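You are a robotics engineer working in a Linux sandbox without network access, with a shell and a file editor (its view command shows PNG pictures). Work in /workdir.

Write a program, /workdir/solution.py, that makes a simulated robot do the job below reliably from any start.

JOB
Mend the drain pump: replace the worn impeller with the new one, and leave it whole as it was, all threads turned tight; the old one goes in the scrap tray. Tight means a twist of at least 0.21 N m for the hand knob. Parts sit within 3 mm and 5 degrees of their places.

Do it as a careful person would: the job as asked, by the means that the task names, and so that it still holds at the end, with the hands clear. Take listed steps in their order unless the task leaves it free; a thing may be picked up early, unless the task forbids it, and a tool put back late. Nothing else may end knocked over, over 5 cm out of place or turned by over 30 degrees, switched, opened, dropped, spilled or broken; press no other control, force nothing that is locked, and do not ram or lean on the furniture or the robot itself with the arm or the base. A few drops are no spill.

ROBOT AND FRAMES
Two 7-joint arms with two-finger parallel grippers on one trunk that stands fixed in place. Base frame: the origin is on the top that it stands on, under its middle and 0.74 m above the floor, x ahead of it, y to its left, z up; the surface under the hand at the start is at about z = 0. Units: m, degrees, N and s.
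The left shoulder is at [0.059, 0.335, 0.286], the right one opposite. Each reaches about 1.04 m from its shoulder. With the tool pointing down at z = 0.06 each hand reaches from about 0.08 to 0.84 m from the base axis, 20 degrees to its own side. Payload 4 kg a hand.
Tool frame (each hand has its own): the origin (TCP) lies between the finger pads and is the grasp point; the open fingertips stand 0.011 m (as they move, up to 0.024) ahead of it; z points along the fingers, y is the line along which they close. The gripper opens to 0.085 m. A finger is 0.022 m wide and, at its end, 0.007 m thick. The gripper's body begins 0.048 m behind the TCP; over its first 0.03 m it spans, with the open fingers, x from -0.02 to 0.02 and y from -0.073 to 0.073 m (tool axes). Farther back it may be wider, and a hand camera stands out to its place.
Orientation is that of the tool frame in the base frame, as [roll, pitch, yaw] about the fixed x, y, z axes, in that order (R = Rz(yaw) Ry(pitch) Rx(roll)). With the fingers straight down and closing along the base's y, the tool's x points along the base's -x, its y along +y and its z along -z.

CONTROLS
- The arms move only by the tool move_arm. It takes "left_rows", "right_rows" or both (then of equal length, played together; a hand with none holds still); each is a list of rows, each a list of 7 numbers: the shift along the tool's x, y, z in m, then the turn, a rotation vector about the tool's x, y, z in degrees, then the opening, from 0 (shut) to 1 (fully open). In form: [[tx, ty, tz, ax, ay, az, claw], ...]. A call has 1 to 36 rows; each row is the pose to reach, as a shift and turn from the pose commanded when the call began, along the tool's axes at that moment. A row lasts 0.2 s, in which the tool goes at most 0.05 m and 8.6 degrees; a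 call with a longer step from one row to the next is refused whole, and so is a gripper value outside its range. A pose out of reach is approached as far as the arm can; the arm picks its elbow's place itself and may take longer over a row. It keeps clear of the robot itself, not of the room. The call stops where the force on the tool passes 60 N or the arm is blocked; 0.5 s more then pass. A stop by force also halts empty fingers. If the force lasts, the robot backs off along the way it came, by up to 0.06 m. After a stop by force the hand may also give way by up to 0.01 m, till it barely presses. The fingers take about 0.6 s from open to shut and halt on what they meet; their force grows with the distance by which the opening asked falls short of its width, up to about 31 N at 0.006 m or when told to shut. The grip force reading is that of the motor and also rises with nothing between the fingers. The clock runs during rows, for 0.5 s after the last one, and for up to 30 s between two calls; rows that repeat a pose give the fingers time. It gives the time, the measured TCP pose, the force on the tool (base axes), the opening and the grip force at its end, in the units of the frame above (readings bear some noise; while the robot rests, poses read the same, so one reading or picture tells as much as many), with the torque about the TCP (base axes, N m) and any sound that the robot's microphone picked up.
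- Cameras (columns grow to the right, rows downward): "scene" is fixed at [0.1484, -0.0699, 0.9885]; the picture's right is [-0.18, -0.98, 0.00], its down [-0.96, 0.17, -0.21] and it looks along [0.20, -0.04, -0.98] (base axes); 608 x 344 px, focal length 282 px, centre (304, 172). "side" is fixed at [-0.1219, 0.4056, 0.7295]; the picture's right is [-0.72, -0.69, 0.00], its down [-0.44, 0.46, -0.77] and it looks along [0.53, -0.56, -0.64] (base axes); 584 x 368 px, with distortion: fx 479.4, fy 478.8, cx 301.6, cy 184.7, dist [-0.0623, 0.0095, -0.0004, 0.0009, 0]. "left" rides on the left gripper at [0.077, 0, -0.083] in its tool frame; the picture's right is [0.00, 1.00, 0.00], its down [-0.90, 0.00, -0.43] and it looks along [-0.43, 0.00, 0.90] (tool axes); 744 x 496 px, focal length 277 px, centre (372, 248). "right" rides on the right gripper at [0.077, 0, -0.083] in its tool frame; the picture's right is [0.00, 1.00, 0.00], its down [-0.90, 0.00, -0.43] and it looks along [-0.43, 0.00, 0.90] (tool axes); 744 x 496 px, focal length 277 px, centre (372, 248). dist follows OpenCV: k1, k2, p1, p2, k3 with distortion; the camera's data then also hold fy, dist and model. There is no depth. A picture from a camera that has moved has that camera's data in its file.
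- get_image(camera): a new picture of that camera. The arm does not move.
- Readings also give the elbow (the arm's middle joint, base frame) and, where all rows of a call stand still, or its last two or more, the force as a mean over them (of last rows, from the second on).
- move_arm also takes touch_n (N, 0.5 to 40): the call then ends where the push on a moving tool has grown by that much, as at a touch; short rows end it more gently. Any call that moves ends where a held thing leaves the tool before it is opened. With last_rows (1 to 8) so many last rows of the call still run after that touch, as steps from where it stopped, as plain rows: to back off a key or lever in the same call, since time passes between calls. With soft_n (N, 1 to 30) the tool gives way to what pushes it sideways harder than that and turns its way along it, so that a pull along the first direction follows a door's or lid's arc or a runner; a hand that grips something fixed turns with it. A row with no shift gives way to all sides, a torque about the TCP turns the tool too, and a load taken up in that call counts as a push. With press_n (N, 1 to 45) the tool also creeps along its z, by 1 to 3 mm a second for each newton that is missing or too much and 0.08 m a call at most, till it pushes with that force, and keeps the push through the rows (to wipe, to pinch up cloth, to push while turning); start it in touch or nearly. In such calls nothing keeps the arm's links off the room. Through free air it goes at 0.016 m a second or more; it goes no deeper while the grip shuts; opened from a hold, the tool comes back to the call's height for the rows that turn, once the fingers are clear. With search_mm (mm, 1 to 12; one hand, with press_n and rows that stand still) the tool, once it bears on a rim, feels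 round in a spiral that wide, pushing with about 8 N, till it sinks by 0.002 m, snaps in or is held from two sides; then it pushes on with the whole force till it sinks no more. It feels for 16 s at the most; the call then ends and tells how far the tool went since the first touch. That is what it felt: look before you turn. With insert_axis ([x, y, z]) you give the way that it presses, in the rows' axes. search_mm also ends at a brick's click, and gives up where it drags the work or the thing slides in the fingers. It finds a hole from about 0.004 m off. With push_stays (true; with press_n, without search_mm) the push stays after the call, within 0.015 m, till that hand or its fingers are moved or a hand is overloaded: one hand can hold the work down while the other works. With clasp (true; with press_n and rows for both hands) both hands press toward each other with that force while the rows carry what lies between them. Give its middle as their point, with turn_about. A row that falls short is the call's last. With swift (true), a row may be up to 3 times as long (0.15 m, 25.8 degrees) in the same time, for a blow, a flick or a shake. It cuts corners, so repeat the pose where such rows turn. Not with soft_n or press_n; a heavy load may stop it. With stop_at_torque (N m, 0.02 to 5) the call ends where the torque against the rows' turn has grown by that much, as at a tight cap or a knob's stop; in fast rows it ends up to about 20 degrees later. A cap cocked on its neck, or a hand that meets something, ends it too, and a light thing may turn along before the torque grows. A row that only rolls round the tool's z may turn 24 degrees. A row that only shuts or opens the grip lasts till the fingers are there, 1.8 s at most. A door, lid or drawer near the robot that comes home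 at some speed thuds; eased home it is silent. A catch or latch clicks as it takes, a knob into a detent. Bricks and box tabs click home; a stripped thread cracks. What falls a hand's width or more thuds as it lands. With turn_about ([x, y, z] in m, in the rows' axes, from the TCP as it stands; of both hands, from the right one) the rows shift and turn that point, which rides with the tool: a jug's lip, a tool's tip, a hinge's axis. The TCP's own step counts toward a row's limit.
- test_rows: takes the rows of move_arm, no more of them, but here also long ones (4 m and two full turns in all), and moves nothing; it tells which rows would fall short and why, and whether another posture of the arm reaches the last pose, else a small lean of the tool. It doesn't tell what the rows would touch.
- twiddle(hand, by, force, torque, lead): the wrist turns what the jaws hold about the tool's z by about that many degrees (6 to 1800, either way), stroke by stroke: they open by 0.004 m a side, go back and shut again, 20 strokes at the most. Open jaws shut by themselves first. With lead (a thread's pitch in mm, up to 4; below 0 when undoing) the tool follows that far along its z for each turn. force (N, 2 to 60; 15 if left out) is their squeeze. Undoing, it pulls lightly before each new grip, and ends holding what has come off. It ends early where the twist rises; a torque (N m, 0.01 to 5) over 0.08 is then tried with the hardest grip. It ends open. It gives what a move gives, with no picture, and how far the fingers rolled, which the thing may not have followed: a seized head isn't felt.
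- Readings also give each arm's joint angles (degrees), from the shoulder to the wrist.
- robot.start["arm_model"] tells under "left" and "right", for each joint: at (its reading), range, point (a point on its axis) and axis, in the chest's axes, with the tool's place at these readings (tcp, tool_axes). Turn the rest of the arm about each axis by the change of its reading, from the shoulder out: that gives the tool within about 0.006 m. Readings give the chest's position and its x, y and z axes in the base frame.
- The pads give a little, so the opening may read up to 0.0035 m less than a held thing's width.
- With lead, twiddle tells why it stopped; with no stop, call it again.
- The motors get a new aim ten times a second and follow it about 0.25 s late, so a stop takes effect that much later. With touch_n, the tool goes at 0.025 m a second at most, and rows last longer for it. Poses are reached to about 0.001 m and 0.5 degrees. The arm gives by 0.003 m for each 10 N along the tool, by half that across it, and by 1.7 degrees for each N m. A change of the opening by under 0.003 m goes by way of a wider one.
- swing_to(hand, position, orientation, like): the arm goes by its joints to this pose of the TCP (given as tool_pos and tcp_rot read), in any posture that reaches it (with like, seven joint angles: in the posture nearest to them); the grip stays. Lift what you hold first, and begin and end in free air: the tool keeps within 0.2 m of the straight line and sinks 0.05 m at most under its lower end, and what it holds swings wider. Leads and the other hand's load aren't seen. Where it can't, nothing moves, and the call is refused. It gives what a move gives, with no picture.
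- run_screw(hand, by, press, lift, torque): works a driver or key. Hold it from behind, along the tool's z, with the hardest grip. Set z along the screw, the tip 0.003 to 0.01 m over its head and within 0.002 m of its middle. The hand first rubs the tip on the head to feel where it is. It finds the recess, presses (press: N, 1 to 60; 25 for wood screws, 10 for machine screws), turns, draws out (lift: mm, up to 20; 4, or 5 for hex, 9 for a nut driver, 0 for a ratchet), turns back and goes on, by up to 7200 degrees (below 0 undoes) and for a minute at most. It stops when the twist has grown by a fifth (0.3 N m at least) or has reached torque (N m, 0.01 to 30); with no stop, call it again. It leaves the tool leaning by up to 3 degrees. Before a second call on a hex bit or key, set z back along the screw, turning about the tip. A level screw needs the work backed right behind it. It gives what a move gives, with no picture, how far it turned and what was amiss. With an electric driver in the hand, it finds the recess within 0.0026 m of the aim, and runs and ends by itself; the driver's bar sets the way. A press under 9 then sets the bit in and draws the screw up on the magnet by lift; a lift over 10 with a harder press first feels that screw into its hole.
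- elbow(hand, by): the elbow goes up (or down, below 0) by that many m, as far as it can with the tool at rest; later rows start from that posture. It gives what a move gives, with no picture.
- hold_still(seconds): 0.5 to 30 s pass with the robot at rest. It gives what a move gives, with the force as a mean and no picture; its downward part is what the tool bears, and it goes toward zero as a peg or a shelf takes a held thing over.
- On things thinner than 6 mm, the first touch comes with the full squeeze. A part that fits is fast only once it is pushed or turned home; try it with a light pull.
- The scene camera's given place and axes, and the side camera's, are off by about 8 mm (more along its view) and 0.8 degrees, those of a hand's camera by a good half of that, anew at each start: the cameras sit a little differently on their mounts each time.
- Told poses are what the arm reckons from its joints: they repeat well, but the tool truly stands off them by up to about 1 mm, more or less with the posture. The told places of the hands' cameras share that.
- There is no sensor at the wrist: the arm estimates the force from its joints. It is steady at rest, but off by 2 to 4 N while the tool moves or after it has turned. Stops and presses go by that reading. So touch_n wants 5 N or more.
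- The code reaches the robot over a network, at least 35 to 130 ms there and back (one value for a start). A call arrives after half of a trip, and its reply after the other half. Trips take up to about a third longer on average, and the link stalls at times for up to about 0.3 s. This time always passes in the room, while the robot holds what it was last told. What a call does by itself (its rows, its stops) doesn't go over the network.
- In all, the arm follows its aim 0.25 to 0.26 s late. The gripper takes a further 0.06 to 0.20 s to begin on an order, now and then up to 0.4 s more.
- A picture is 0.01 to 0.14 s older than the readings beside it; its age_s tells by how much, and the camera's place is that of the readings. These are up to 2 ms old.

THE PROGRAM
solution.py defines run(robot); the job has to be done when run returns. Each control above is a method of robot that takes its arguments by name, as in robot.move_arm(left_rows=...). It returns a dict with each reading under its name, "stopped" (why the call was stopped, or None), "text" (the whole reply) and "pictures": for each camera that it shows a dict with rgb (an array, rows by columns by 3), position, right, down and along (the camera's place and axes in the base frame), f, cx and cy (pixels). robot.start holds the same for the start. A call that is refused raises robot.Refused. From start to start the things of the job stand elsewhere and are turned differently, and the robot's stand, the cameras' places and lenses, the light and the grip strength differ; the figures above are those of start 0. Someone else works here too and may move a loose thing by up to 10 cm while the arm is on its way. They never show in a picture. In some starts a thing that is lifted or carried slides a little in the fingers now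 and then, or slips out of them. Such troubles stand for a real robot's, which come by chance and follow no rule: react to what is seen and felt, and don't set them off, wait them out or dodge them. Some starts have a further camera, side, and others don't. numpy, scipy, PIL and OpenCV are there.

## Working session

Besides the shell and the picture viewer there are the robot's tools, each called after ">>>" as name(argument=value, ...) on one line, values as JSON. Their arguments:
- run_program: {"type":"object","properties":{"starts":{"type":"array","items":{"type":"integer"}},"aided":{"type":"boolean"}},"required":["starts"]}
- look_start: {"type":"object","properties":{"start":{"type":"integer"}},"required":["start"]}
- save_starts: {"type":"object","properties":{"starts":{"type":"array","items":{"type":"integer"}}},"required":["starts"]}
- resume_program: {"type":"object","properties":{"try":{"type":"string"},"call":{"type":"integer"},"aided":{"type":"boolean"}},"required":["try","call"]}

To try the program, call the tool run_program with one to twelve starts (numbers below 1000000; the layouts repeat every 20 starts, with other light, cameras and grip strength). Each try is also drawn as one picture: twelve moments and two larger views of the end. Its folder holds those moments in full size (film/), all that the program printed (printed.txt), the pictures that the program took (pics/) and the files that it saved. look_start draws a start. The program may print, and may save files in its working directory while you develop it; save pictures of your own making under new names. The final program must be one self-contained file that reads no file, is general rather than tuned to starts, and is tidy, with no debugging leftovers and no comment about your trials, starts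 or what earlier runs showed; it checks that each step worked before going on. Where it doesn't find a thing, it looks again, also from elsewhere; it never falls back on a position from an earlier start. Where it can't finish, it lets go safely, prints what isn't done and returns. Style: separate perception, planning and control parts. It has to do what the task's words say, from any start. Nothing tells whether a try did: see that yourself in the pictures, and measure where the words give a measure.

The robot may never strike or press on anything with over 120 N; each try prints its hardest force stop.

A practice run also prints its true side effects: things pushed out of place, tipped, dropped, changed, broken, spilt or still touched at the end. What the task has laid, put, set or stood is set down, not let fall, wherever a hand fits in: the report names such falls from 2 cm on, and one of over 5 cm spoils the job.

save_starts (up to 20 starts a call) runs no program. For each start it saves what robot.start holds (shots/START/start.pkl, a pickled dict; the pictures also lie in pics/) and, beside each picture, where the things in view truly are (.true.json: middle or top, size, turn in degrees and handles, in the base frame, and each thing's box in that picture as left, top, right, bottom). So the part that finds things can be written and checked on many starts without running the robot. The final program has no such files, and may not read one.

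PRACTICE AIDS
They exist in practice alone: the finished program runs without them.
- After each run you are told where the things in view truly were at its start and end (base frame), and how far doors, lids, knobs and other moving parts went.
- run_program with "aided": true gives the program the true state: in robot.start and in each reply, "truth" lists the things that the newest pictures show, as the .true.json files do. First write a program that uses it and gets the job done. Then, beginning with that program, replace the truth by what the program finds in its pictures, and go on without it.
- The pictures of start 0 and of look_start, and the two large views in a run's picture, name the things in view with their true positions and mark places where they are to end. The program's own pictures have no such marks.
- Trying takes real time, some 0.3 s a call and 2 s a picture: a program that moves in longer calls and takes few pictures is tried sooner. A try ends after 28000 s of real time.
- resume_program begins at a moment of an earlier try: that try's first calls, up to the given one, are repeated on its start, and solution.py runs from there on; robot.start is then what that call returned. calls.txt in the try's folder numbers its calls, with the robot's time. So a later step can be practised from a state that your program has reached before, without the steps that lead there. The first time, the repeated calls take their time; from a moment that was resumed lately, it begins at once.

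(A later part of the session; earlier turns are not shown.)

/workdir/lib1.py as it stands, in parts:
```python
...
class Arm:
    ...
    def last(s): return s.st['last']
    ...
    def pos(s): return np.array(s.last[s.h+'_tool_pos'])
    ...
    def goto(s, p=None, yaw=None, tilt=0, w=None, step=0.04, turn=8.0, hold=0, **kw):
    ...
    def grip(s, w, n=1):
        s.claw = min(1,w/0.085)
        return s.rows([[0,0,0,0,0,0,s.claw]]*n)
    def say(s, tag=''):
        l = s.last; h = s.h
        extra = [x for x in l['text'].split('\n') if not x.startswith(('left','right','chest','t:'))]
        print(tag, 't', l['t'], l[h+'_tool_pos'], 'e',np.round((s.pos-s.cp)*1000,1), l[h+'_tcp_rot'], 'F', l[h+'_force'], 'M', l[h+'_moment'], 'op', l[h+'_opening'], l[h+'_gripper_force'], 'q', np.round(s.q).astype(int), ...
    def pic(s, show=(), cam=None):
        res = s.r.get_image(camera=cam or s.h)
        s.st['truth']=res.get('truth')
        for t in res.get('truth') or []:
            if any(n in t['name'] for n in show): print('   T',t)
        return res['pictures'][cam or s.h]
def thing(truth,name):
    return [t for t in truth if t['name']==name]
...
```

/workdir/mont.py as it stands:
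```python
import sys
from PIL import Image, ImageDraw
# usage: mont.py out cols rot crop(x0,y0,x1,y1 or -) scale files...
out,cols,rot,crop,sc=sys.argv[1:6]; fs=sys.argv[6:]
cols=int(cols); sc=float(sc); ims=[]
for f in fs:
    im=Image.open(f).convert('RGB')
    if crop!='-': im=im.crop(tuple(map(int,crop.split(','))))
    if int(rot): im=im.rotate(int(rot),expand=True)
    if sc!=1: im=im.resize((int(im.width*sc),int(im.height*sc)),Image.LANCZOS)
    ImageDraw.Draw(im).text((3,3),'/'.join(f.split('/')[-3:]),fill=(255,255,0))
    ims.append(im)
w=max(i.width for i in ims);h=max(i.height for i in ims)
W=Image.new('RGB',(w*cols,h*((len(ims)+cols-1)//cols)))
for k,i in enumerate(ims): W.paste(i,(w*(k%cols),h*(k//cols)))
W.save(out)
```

```bash
cd /workdir; head -34 runs/005_start0/printed.txt
```

```text
[array([0.28, 0.13, 0.  ]), array([ 0.19, -0.03,  0.  ]), array([0.16, 0.14, 0.  ]), array([ 0.23, -0.13,  0.  ])]
park t 1.4 [0.4197, -0.4003, 0.3802] e [-0.3 -0.3  0.2] [179.7, 0.3, -179.9] F [1.4, 0.5, -1.1] M [-0.08, 0.24, -0.06] op 0.0853 0.0 q [-67  26 -85  84  25  93 164] []
above t 3.1 [0.3245, 0.0457, 0.1997] e [-0.5 -0.3 -0.3] [179.9, 0.2, -179.9] F [1.1, 0.7, -0.7] M [0.05, 0.31, -0.04] op 0.0397 0.1 q [ 10  26 -52 105  24  60 109] []
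turn t 4.8 [0.3248, 0.046, 0.1996] e [-0.2  0.  -0.4] [-180.0, 0.1, 161.8] F [-0.7, 0.3, -0.4] M [0.0, -0.05, -0.1] op 0.0397 0.0 q [  9  27 -52 105  24  60 127] []
down t 6.1 [0.3245, 0.0459, 0.1429] e [-0.5 -0.1 -0.1] [-180.0, 0.1, 161.9] F [-1.1, -1.7, -0.9] M [0.27, -0.12, -0.09] op 0.0397 0.0 q [ 13  32 -48 110  30  51 121] []
grip t 7.0 [0.3247, 0.0461, 0.1431] e [-0.3  0.1  0.1] [179.9, 0.1, 161.9] F [-0.3, -0.6, -0.4] M [0.35, -0.12, -0.08] op 0.0299 31.0 q [ 13  32 -48 110  30  51 121] []
undo t 22.1 [0.3245, 0.0459, 0.1437] e [-0.5 -0.1 -0.1] [-179.9, 0.0, 90.3] F [1.4, 6.1, -3.9] M [-0.62, 0.58, -0.29] op 0.0299 31.2 q [  16   30  -44  110   27   50 -164] []
pull t 22.8 [0.3245, 0.0459, 0.1437] e [-0.5 -0.1 -3.1] [-179.9, 0.0, 90.3] F [1.2, 4.1, -12.4] M [-0.66, 0.52, -0.23] op 0.0299 30.6 q [  16   30  -44  110   27   50 -164] []
back t 39.2 [0.3251, 0.0458, 0.1439] e [ 0.1 -0.2  0.1] [-179.8, 0.0, 162.1] F [0.1, -0.4, 1.2] M [0.08, -0.06, -0.03] op 0.0389 0.1 q [ 16  30 -44 110  26  50 125] []
grip t 40.1 [0.3252, 0.0463, 0.144] e [0.2 0.3 0.2] [-179.8, 0.0, 162.1] F [0.2, 0.9, 1.5] M [0.27, -0.04, 0.01] op 0.0299 31.1 q [ 16  30 -44 110  26  50 125] []
undo t 55.2 [0.3244, 0.0455, 0.1448] e [-0.6 -0.5  0.2] [-179.5, 0.2, 89.9] F [-1.5, 1.8, -2.9] M [-0.5, 0.54, -0.3] op 0.0299 30.5 q [  18   29  -40  110   23   49 -160] []
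pull t 56.0 [0.3244, 0.0456, 0.1448] e [-0.6 -0.4 -2.8] [-179.5, 0.2, 89.9] F [-0.4, 0.3, -10.1] M [-0.55, 0.47, -0.26] op 0.0299 31.1 q [  18   29  -40  110   23   49 -160] []
back t 72.5 [0.3248, 0.0461, 0.1446] e [-0.2  0.1  0. ] [-179.9, 0.0, 162.0] F [-0.2, -0.7, 0.6] M [0.09, -0.1, 0.09] op 0.0389 0.1 q [ 17  29 -41 110  25  50 127] []
undo t 88.8 [0.3243, 0.0456, 0.1457] e [-0.7 -0.4  0.3] [-179.8, -0.1, 90.1] F [-1.5, 5.7, -1.4] M [-0.65, 0.38, -0.22] op 0.0299 31.0 q [  18   29  -40  110   24   50 -160] []
pull t 89.5 [0.3243, 0.0457, 0.1457] e [-0.7 -0.3 -2.7] [-179.8, 0.0, 90.1] F [-0.6, 4.2, -9.1] M [-0.7, 0.4, -0.26] op 0.0299 30.7 q [  18   29  -40  110   23   50 -160] []
undo t 122.2 [0.3244, 0.0456, 0.1467] e [-0.6 -0.4  0.5] [-179.7, 0.2, 89.8] F [-1.1, 3.6, -4.2] M [-0.7, 0.6, -0.23] op 0.0299 30.7 q [  18   28  -39  110   23   49 -159] []
pull t 123.0 [0.3244, 0.0457, 0.1467] e [-0.6 -0.3 -2.5] [-179.7, 0.2, 89.8] F [-0.3, 2.4, -9.3] M [-0.77, 0.57, -0.26] op 0.0299 30.4 q [  18   28  -39  110   23   49 -159] []
undo t 155.7 [0.3244, 0.0453, 0.1469] e [-0.6 -0.7 -0.1] [-179.7, 0.2, 89.7] F [-0.3, 2.4, -4.9] M [-0.56, 0.53, -0.38] op 0.0299 31.4 q [  18   28  -39  110   23   50 -159] []
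pull t 156.4 [0.3244, 0.0453, 0.147] e [-0.6 -0.7 -3. ] [-179.7, 0.2, 89.7] F [0.7, 1.0, -11.8] M [-0.63, 0.42, -0.34] op 0.0299 30.8 q [  18   28  -39  110   23   50 -159] []
undo t 188.9 [0.3243, 0.0458, 0.1475] e [-0.7 -0.2 -0.3] [-179.8, 0.2, 89.7] F [0.0, 3.0, -3.6] M [-0.6, 0.79, -0.29] op 0.0299 30.9 q [  18   28  -40  110   23   50 -159] []
pull t 189.7 [0.3243, 0.0458, 0.1475] e [-0.7 -0.2 -3.3] [-179.8, 0.2, 89.7] F [1.2, 1.6, -10.8] M [-0.66, 0.71, -0.31] op 0.0299 30.9 q [  18   28  -40  110   23   50 -159] []
undo t 222.4 [0.3243, 0.0456, 0.1485] e [-0.7 -0.4 -0.1] [-179.8, 0.0, 90.1] F [0.3, 4.9, -2.7] M [-0.55, 0.45, -0.24] op 0.0299 30.9 q [  18   28  -39  110   23   50 -160] []
pull t 223.2 [0.3243, 0.0456, 0.1486] e [-0.7 -0.4 -3. ] [-179.8, 0.0, 90.1] F [0.7, 3.2, -11.0] M [-0.57, 0.42, -0.19] op 0.0299 31.0 q [  19   28  -39  110   23   50 -160] []
undo t 255.9 [0.3247, 0.0458, 0.1493] e [-0.3 -0.2 -0.1] [-179.7, 0.2, 89.7] F [2.3, 3.0, -3.9] M [-0.46, 0.45, -0.1] op 0.0299 31.1 q [  18   28  -40  110   23   50 -159] []
pull t 256.6 [0.3257, 0.0457, 0.1525] e [ 0.7 -0.3  0.1] [179.8, 0.2, 90.1] F [2.2, 3.2, -4.2] M [-0.49, 0.28, -0.26] op 0.0299 30.7 q [  18   28  -40  110   23   50 -159] []
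lift t 258.4 [0.3245, 0.0461, 0.1796] e [-0.5  0.1  0.2] [179.8, 0.2, 90.2] F [0.1, 1.3, -1.1] M [-0.17, 0.09, -0.1] op 0.0299 30.9 q [  17   25  -41  108   20   54 -157] []
   T {'name': 'hand knob', 'centre': [0.325, 0.046, 0.153], 'size': [0.032, 0.03, 0.025], 'yaw': 54.0, 'tilt': 0, 'foot_top_z': [0.14, 0.165]}
   T {'name': 'hand knob', 'centre': [0.325, -0.046, 0.116], 'size': [0.032, 0.03, 0.025], 'yaw': -90.0, 'tilt': 0, 'foot_top_z': [0.104, 0.129]}
   T {'name': 'hand knob', 'centre': [0.324, 0.045, 0.152], 'size': [0.032, 0.03, 0.025], 'yaw': 144.0, 'tilt': 0, 'foot_top_z': [0.14, 0.165]}
   T {'name': 'hand knob', 'centre': [0.325, -0.046, 0.116], 'size': [0.032, 0.03, 0.025], 'yaw': -90.0, 'tilt': 0, 'foot_top_z': [0.104, 0.129]}
low t 276.0 [0.2793, 0.1307, 0.0502] e [-0.7  0.7  0.2] [-180.0, 0.0, 180.0] F [-2.4, -4.4, 3.1] M [0.81, -0.28, 0.26] op 0.0299 31.4 q [ 21  31 -27 133  37  23 100] []
set t 278.1 [0.2799, 0.13, 0.0396] e [0. 0. 0.] [-180.0, 0.0, 180.0] F [0.5, 0.6, 1.2] M [-0.02, 0.05, -0.03] op 0.0299 31.3 q [ 23  33 -25 133  39  21  98] ["stopped in row 7 (left hand): the force on the tool changed by as much as was asked; the commanded pose now lies on the row's line, as far along as the tool got"]
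   T {'name': 'hand knob', 'centre': [0.28, 0.13, 0.013], 'size': [0.032, 0.03, 0.025], 'yaw': 144.0, 'tilt': 0, 'foot_top_z': [0.0, 0.025]}
   T {'name': 'hand knob', 'centre': [0.325, -0.046, 0.116], 'size': [0.032, 0.03, 0.025], 'yaw': -90.0, 'tilt': 0, 'foot_top_z': [0.104, 0.129]}
```

```bash
cd /workdir; grep -v -E '^(undo|pull|back)' runs/005_start0/printed.txt | tail -32 | head -22 | cut -c1-220; P=runs/005_start0/pics; F=($(ls $P/*_left.png | tail -n +2)); echo ${#F[@]}; python3 mont.py v/a.png 4 180 147,96,597,446 1 ${F[@]:0:16};  python3 mont.py v/b.png 4 180 147,96,597,446 1 ${F[@]:16:16}
```

```text
grip t 322.0 [0.3249, -0.0464, 0.1441] e [-0.1 -0.4  0.3] [-179.8, 0.1, 126.2] F [-3.2, -1.9, 2.4] M [0.33, -0.5, 0.0] op 0.0299 30.7 q [ 29  37 -40  97  27  56 155] []
lift t 539.4 [0.3247, -0.0462, 0.1799] e [-0.3 -0.2  0.5] [179.9, -0.1, 54.2] F [0.6, 0.9, 1.2] M [-0.07, 0.1, -0.05] op 0.0299 30.9 q [  34   31  -31   94   18   60 -125] []
   T {'name': 'hand knob', 'centre': [0.28, 0.13, 0.013], 'size': [0.032, 0.03, 0.025], 'yaw': 144.0, 'tilt': 0, 'foot_top_z': [0.0, 0.025]}
   T {'name': 'hand knob', 'centre': [0.326, -0.046, 0.153], 'size': [0.032, 0.03, 0.025], 'yaw': 54.0, 'tilt': 0, 'foot_top_z': [0.14, 0.166]}
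   T {'name': 'hand knob', 'centre': [0.28, 0.13, 0.013], 'size': [0.032, 0.03, 0.025], 'yaw': 144.0, 'tilt': 0, 'foot_top_z': [0.0, 0.025]}
   T {'name': 'hand knob', 'centre': [0.325, -0.046, 0.153], 'size': [0.032, 0.03, 0.025], 'yaw': -180.0, 'tilt': 0, 'foot_top_z': [0.14, 0.165]}
low t 555.4 [0.1895, -0.0303, 0.0499] e [-0.5 -0.3 -0.1] [-180.0, 0.0, -179.8] F [-3.9, -3.3, 5.9] M [0.76, -0.61, 0.37] op 0.0299 30.8 q [ 52  37 -25 117  29  32  82] []
set t 557.6 [0.1893, -0.0303, 0.0392] e [0. 0. 0.] [179.9, 0.0, -179.9] F [0.4, -0.4, 0.4] M [0.09, 0.1, 0.06] op 0.0299 31.1 q [ 53  38 -24 118  30  30  81] ["stopped in row 8 (left hand): the force on the tool changed 
   T {'name': 'hand knob', 'centre': [0.28, 0.13, 0.013], 'size': [0.032, 0.03, 0.025], 'yaw': 144.0, 'tilt': 0, 'foot_top_z': [0.0, 0.025]}
   T {'name': 'hand knob', 'centre': [0.189, -0.031, 0.013], 'size': [0.032, 0.03, 0.025], 'yaw': -180.0, 'tilt': 0, 'foot_top_z': [0.0, 0.025]}
plate t 569.7 [0.325, -0.0, 0.1256] e [ 0.   0.  -0.4] [179.8, 0.1, -89.9] F [3.8, 3.1, -3.5] M [-0.52, 0.67, -0.28] op 0.058 0.0 q [ 30  32 -31 105  21  48  19] []
grip t 571.4 [0.3252, -0.0001, 0.1264] e [ 0.2 -0.1  0.4] [179.9, 0.1, -89.9] F [3.6, 2.9, -3.9] M [-0.63, 0.52, -0.07] op 0.0441 30.5 q [ 30  32 -31 105  21  48  19] []
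lift t 573.8 [0.3248, -0.0002, 0.1702] e [-0.2 -0.2  0.2] [-180.0, 0.1, -89.9] F [1.1, -0.3, -1.3] M [0.05, 0.32, -0.23] op 0.0441 30.1 q [ 28  28 -33 102  18  55  21] []
   T {'name': 'clamp plate', 'centre': [0.325, 0.0, 0.152], 'size': [0.128, 0.044, 0.016], 'yaw': -90.0, 'tilt': 0, 'foot_top_z': [0.144, 0.16]}
set t 581.1 [0.1614, 0.1383, 0.0592] e [ 1.4 -1.7 39.2] [179.9, 0.1, -89.9] F [1.0, 0.3, -0.6] M [-0.05, 0.15, 0.07] op 0.0441 30.9 q [ 12  59 -86 145  74  63 -62] []
   T {'name': 'clamp plate', 'centre': [0.161, 0.138, 0.008], 'size': [0.128, 0.044, 0.016], 'yaw': -90.0, 'tilt': 0, 'foot_top_z': [0.0, 0.016]}
housing t 593.5 [0.3248, -0.0001, 0.1281] e [-0.2 -0.1  0.1] [179.9, 0.1, -179.8] F [-0.9, -2.9, 4.2] M [0.47, -0.25, 0.27] op 0.04 0.0 q [  8  64 -88 105  65  82  70] []
grip t 594.5 [0.3247, -0.0001, 0.128] e [-0.3 -0.1  0. ] [179.9, 0.1, -179.8] F [-0.9, -2.9, 4.4] M [0.47, -0.25, 0.25] op 0.0241 31.0 q [  8  64 -88 105  65  82  70] []
lift t 596.9 [0.3253, 0.0001, 0.1704] e [0.3 0.1 0.4] [179.9, 0.1, -179.8] F [-0.7, -0.6, -1.6] M [0.18, -0.05, -0.24] op 0.0241 31.2 q [  7  60 -91 101  61  86  72] []
   T {'name': 'pump housing', 'centre': [0.311, 0.0, 0.137], 'size': [0.058, 0.085, 0.072], 'yaw': -90.0, 'tilt': 0, 'foot_top_z': [0.1, 0.173]}
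set t 603.5 [0.2299, -0.1301, 0.0697] e [0. 0. 0.] [179.8, 0.0, -179.8] F [-0.3, 1.2, 1.0] M [0.07, -0.11, 0.27] op 0.0241 30.8 q [ 33  69 -78  94  69  77  58] ["stopped in row 11 (left hand): the force on the tool chang
   T {'name': 'pump housing', 'centre': [0.216, -0.131, 0.036], 'size': [0.058, 0.085, 0.072], 'yaw': -90.0, 'tilt': 0, 'foot_top_z': [0.0, 0.072]}
29
```

View /workdir/v/a.png

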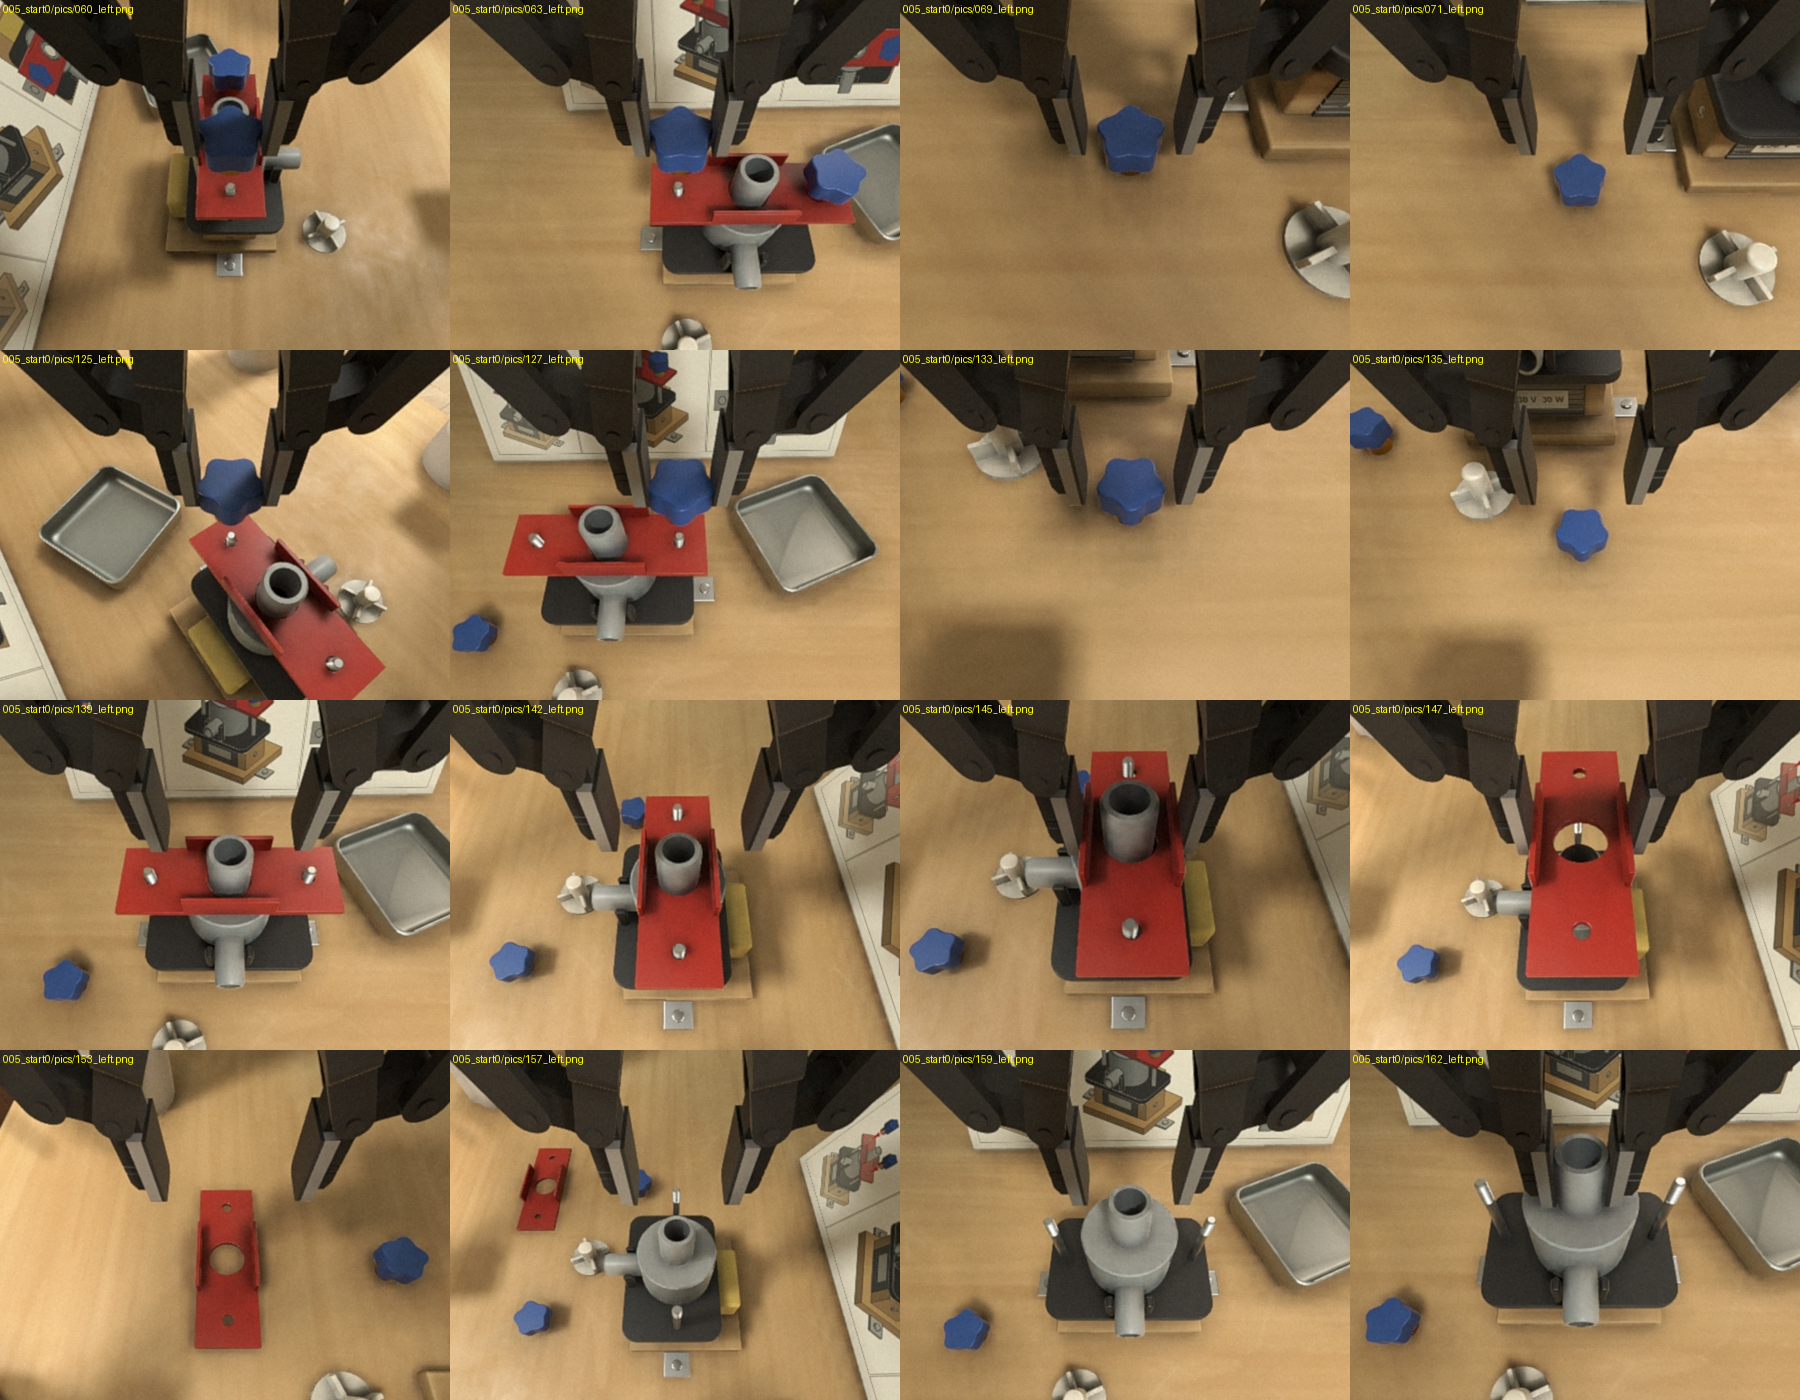

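View /workdir/v/b.png

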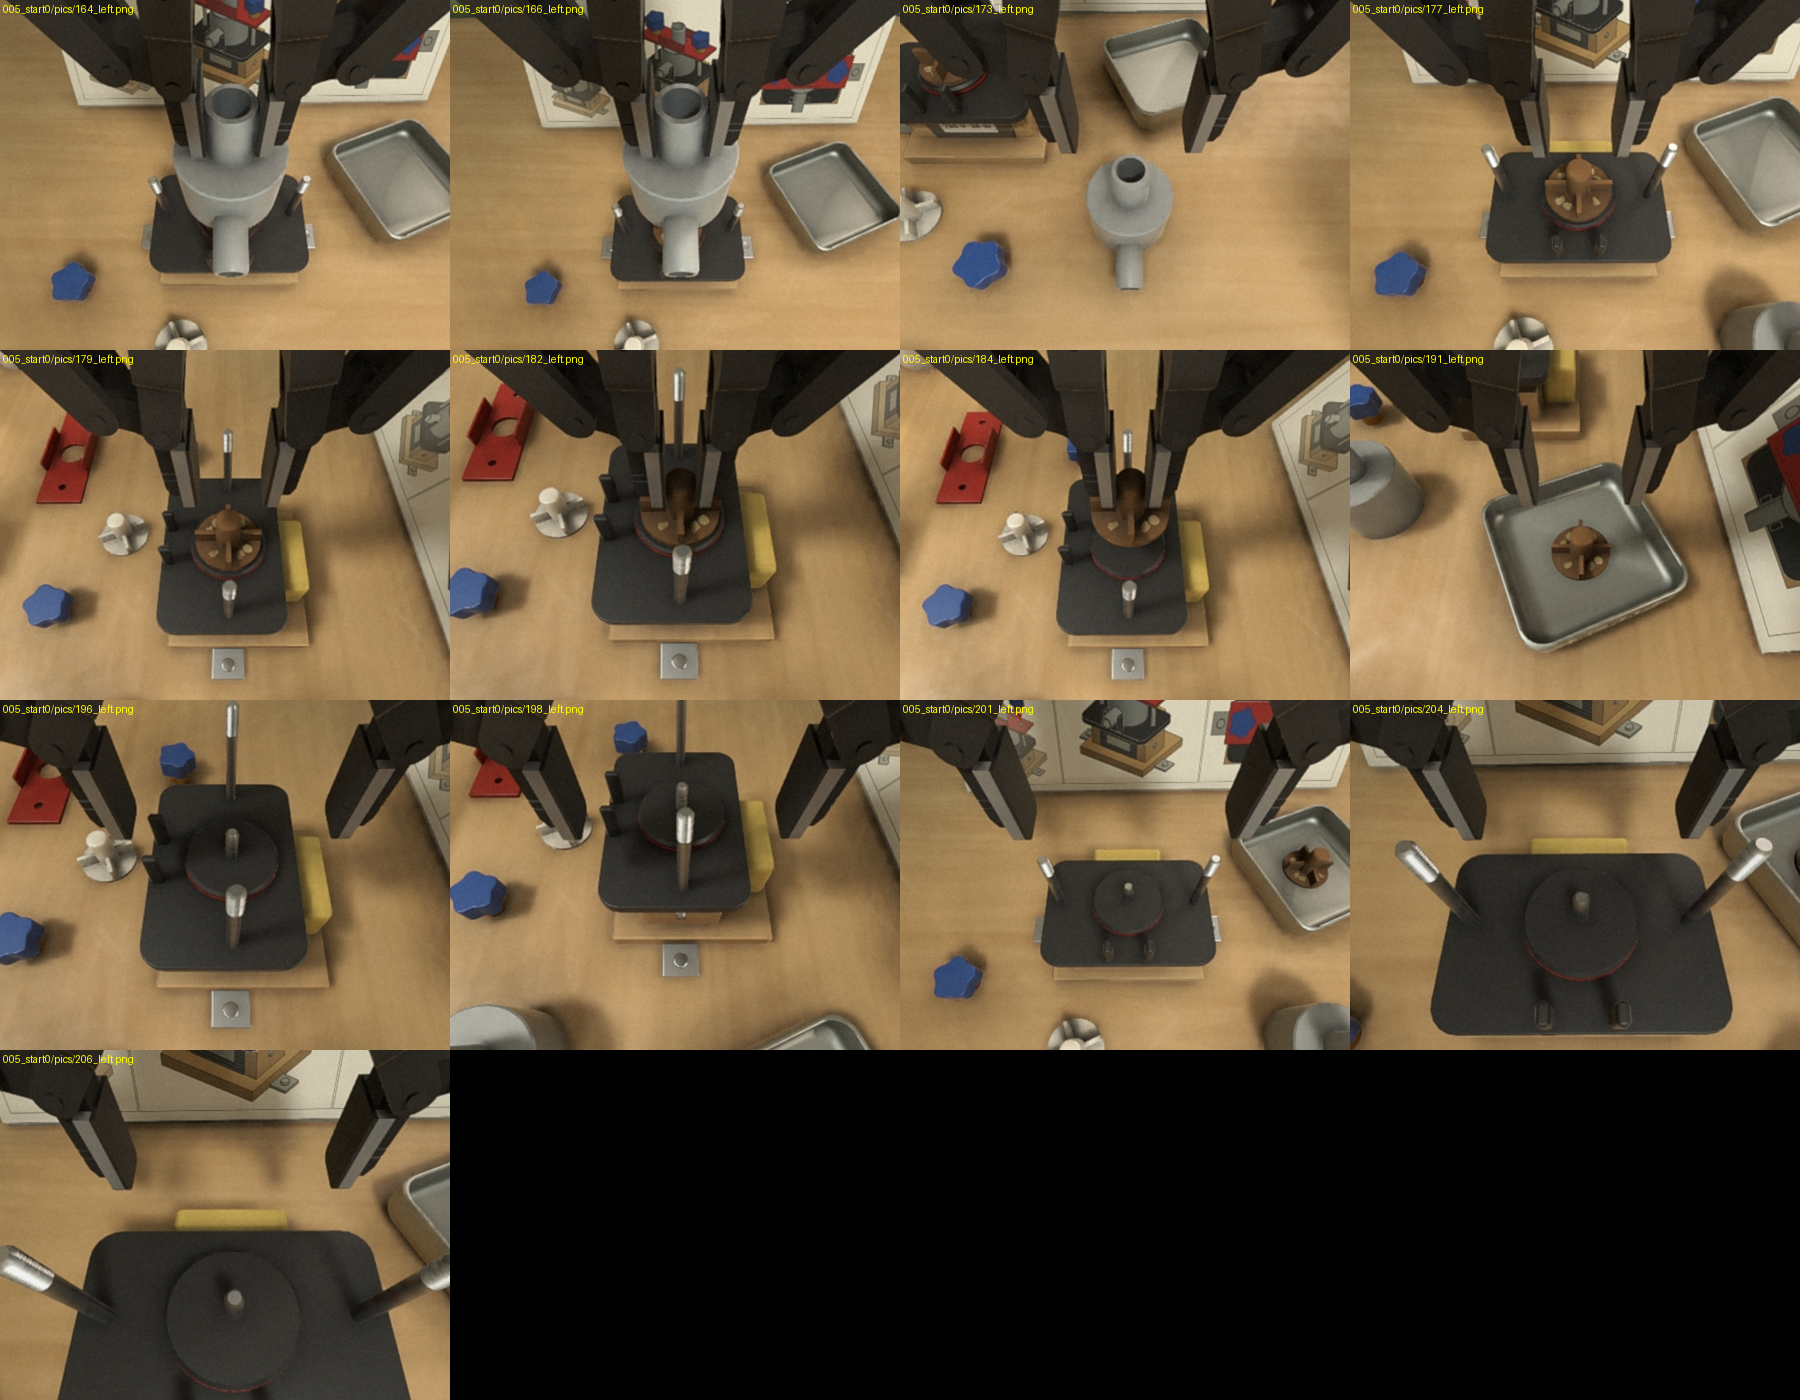

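```bash
cd /workdir; python3 - <<'EOF'
import json,glob
T=[]
for s in range(20):
    for f in glob.glob(f'shots/{s}/pics/*.true.json'):
        x=[t for t in json.load(open(f))['things'] if t['name']=='leaflet']
        if x: T.append(x[0]['centre'][:2]); break
open('lib1.py','a').write(f"LAY={T}\ndef layout(truth):\n    return int(np.argmin(np.linalg.norm(np.array(LAY)-thing(truth,'leaflet')[0]['centre'][:2],axis=1)))\n")
EOF
cat > e5.py <<'EOF'
def run(robot):
    st={'last':robot.start}
    L,Rr=Arm(robot,'left',st),Arm(robot,'right',st)
    tr=robot.start['truth']; li=layout(tr)
    c=np.array(thing(tr,'clamp plate')[0]['centre']); c[2]=0
    speed,off={0:(8,(0,0)),1:(9,(0.001,0)),2:(10,(0,0.0015)),3:(12,(0.002,0)),4:(9,(0,0.003)),7:(16,(-0.0015,0))}[li]
    A,B=L,Rr
    B.goto([0.42,-0.4,0.38])
    k=c+[0,0.046,0]
    A.goto(k+[0,0,0.2],w=0.040,yaw=-18); A.say('above')
    z=0.143
    A.goto(k+[0,0,z],step=0.02); A.say('down')
    for i in range(12):
        A.grip(0)
        if i==0:
            for j in range(12):
                A.goto(yaw=A.yaw+3,hold=3); print(A.yaw, round(A.last['left_tcp_rot'][2]%360-180,1), A.last['left_moment'][2])
        A.goto(yaw=270,turn=speed)
        z+=0.0008
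        A.goto(k+[0,0,z+0.003])
        if i in (0,3,6): A.say('pull')
        if A.pos[2]>z+0.002: break
        A.goto(k+[0,0,z],w=0.039)
        A.goto(yaw=-18,turn=speed)
        if i in (0,3,6): A.say('back')
    A.goto(k+[0,0,z+0.02],step=0.005); A.say('lift')
    A.goto(yaw=-18,turn=speed); A.pic(['knob'])
    k2=k+[*off,0]
    A.goto(k2+[0,0,0.163]); A.goto(k2+[0,0,0.145],step=0.001,touch_n=5); A.say('touch'); A.pic(['knob'])
    z=A.pos[2]
    A.goto(k2+[0,0,z-0.002]); A.say('press')
    for i in range(12):
        A.grip(0)
        if i==0:
            A.goto(yaw=270,turn=speed); A.say('ccw'); A.pic(['knob'])
        r=A.goto(yaw=-18,turn=speed,stop_at_torque=0.3); A.say('cw')
        if r['stopped'] and i>2: break
        z=A.pos[2]
        A.goto(k2+[0,0,z+0.003]); A.say('pull')
        if A.pos[2]>z+0.002: print('not caught'); return
        k2=k
        A.goto(k+[0,0,z],w=0.039)
        if i==0: A.pic(['knob'])
        A.goto(yaw=270,turn=speed)
    A.pic(['knob'])
    for j in range(45):
        A.goto(yaw=A.yaw-3,hold=3); print(round(A.yaw,1), round(A.last['left_tcp_rot'][2]%360-180,1), A.last['left_moment'][2], A.opening, [x for x in A.last['text'].split('\n') if not x.startswith(('left','right','chest','t:'))])
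        if j%15==14: A.pic(['knob'])
EOF
cat lib1.py e5.py > solution.py
```

```text
(no output)
```

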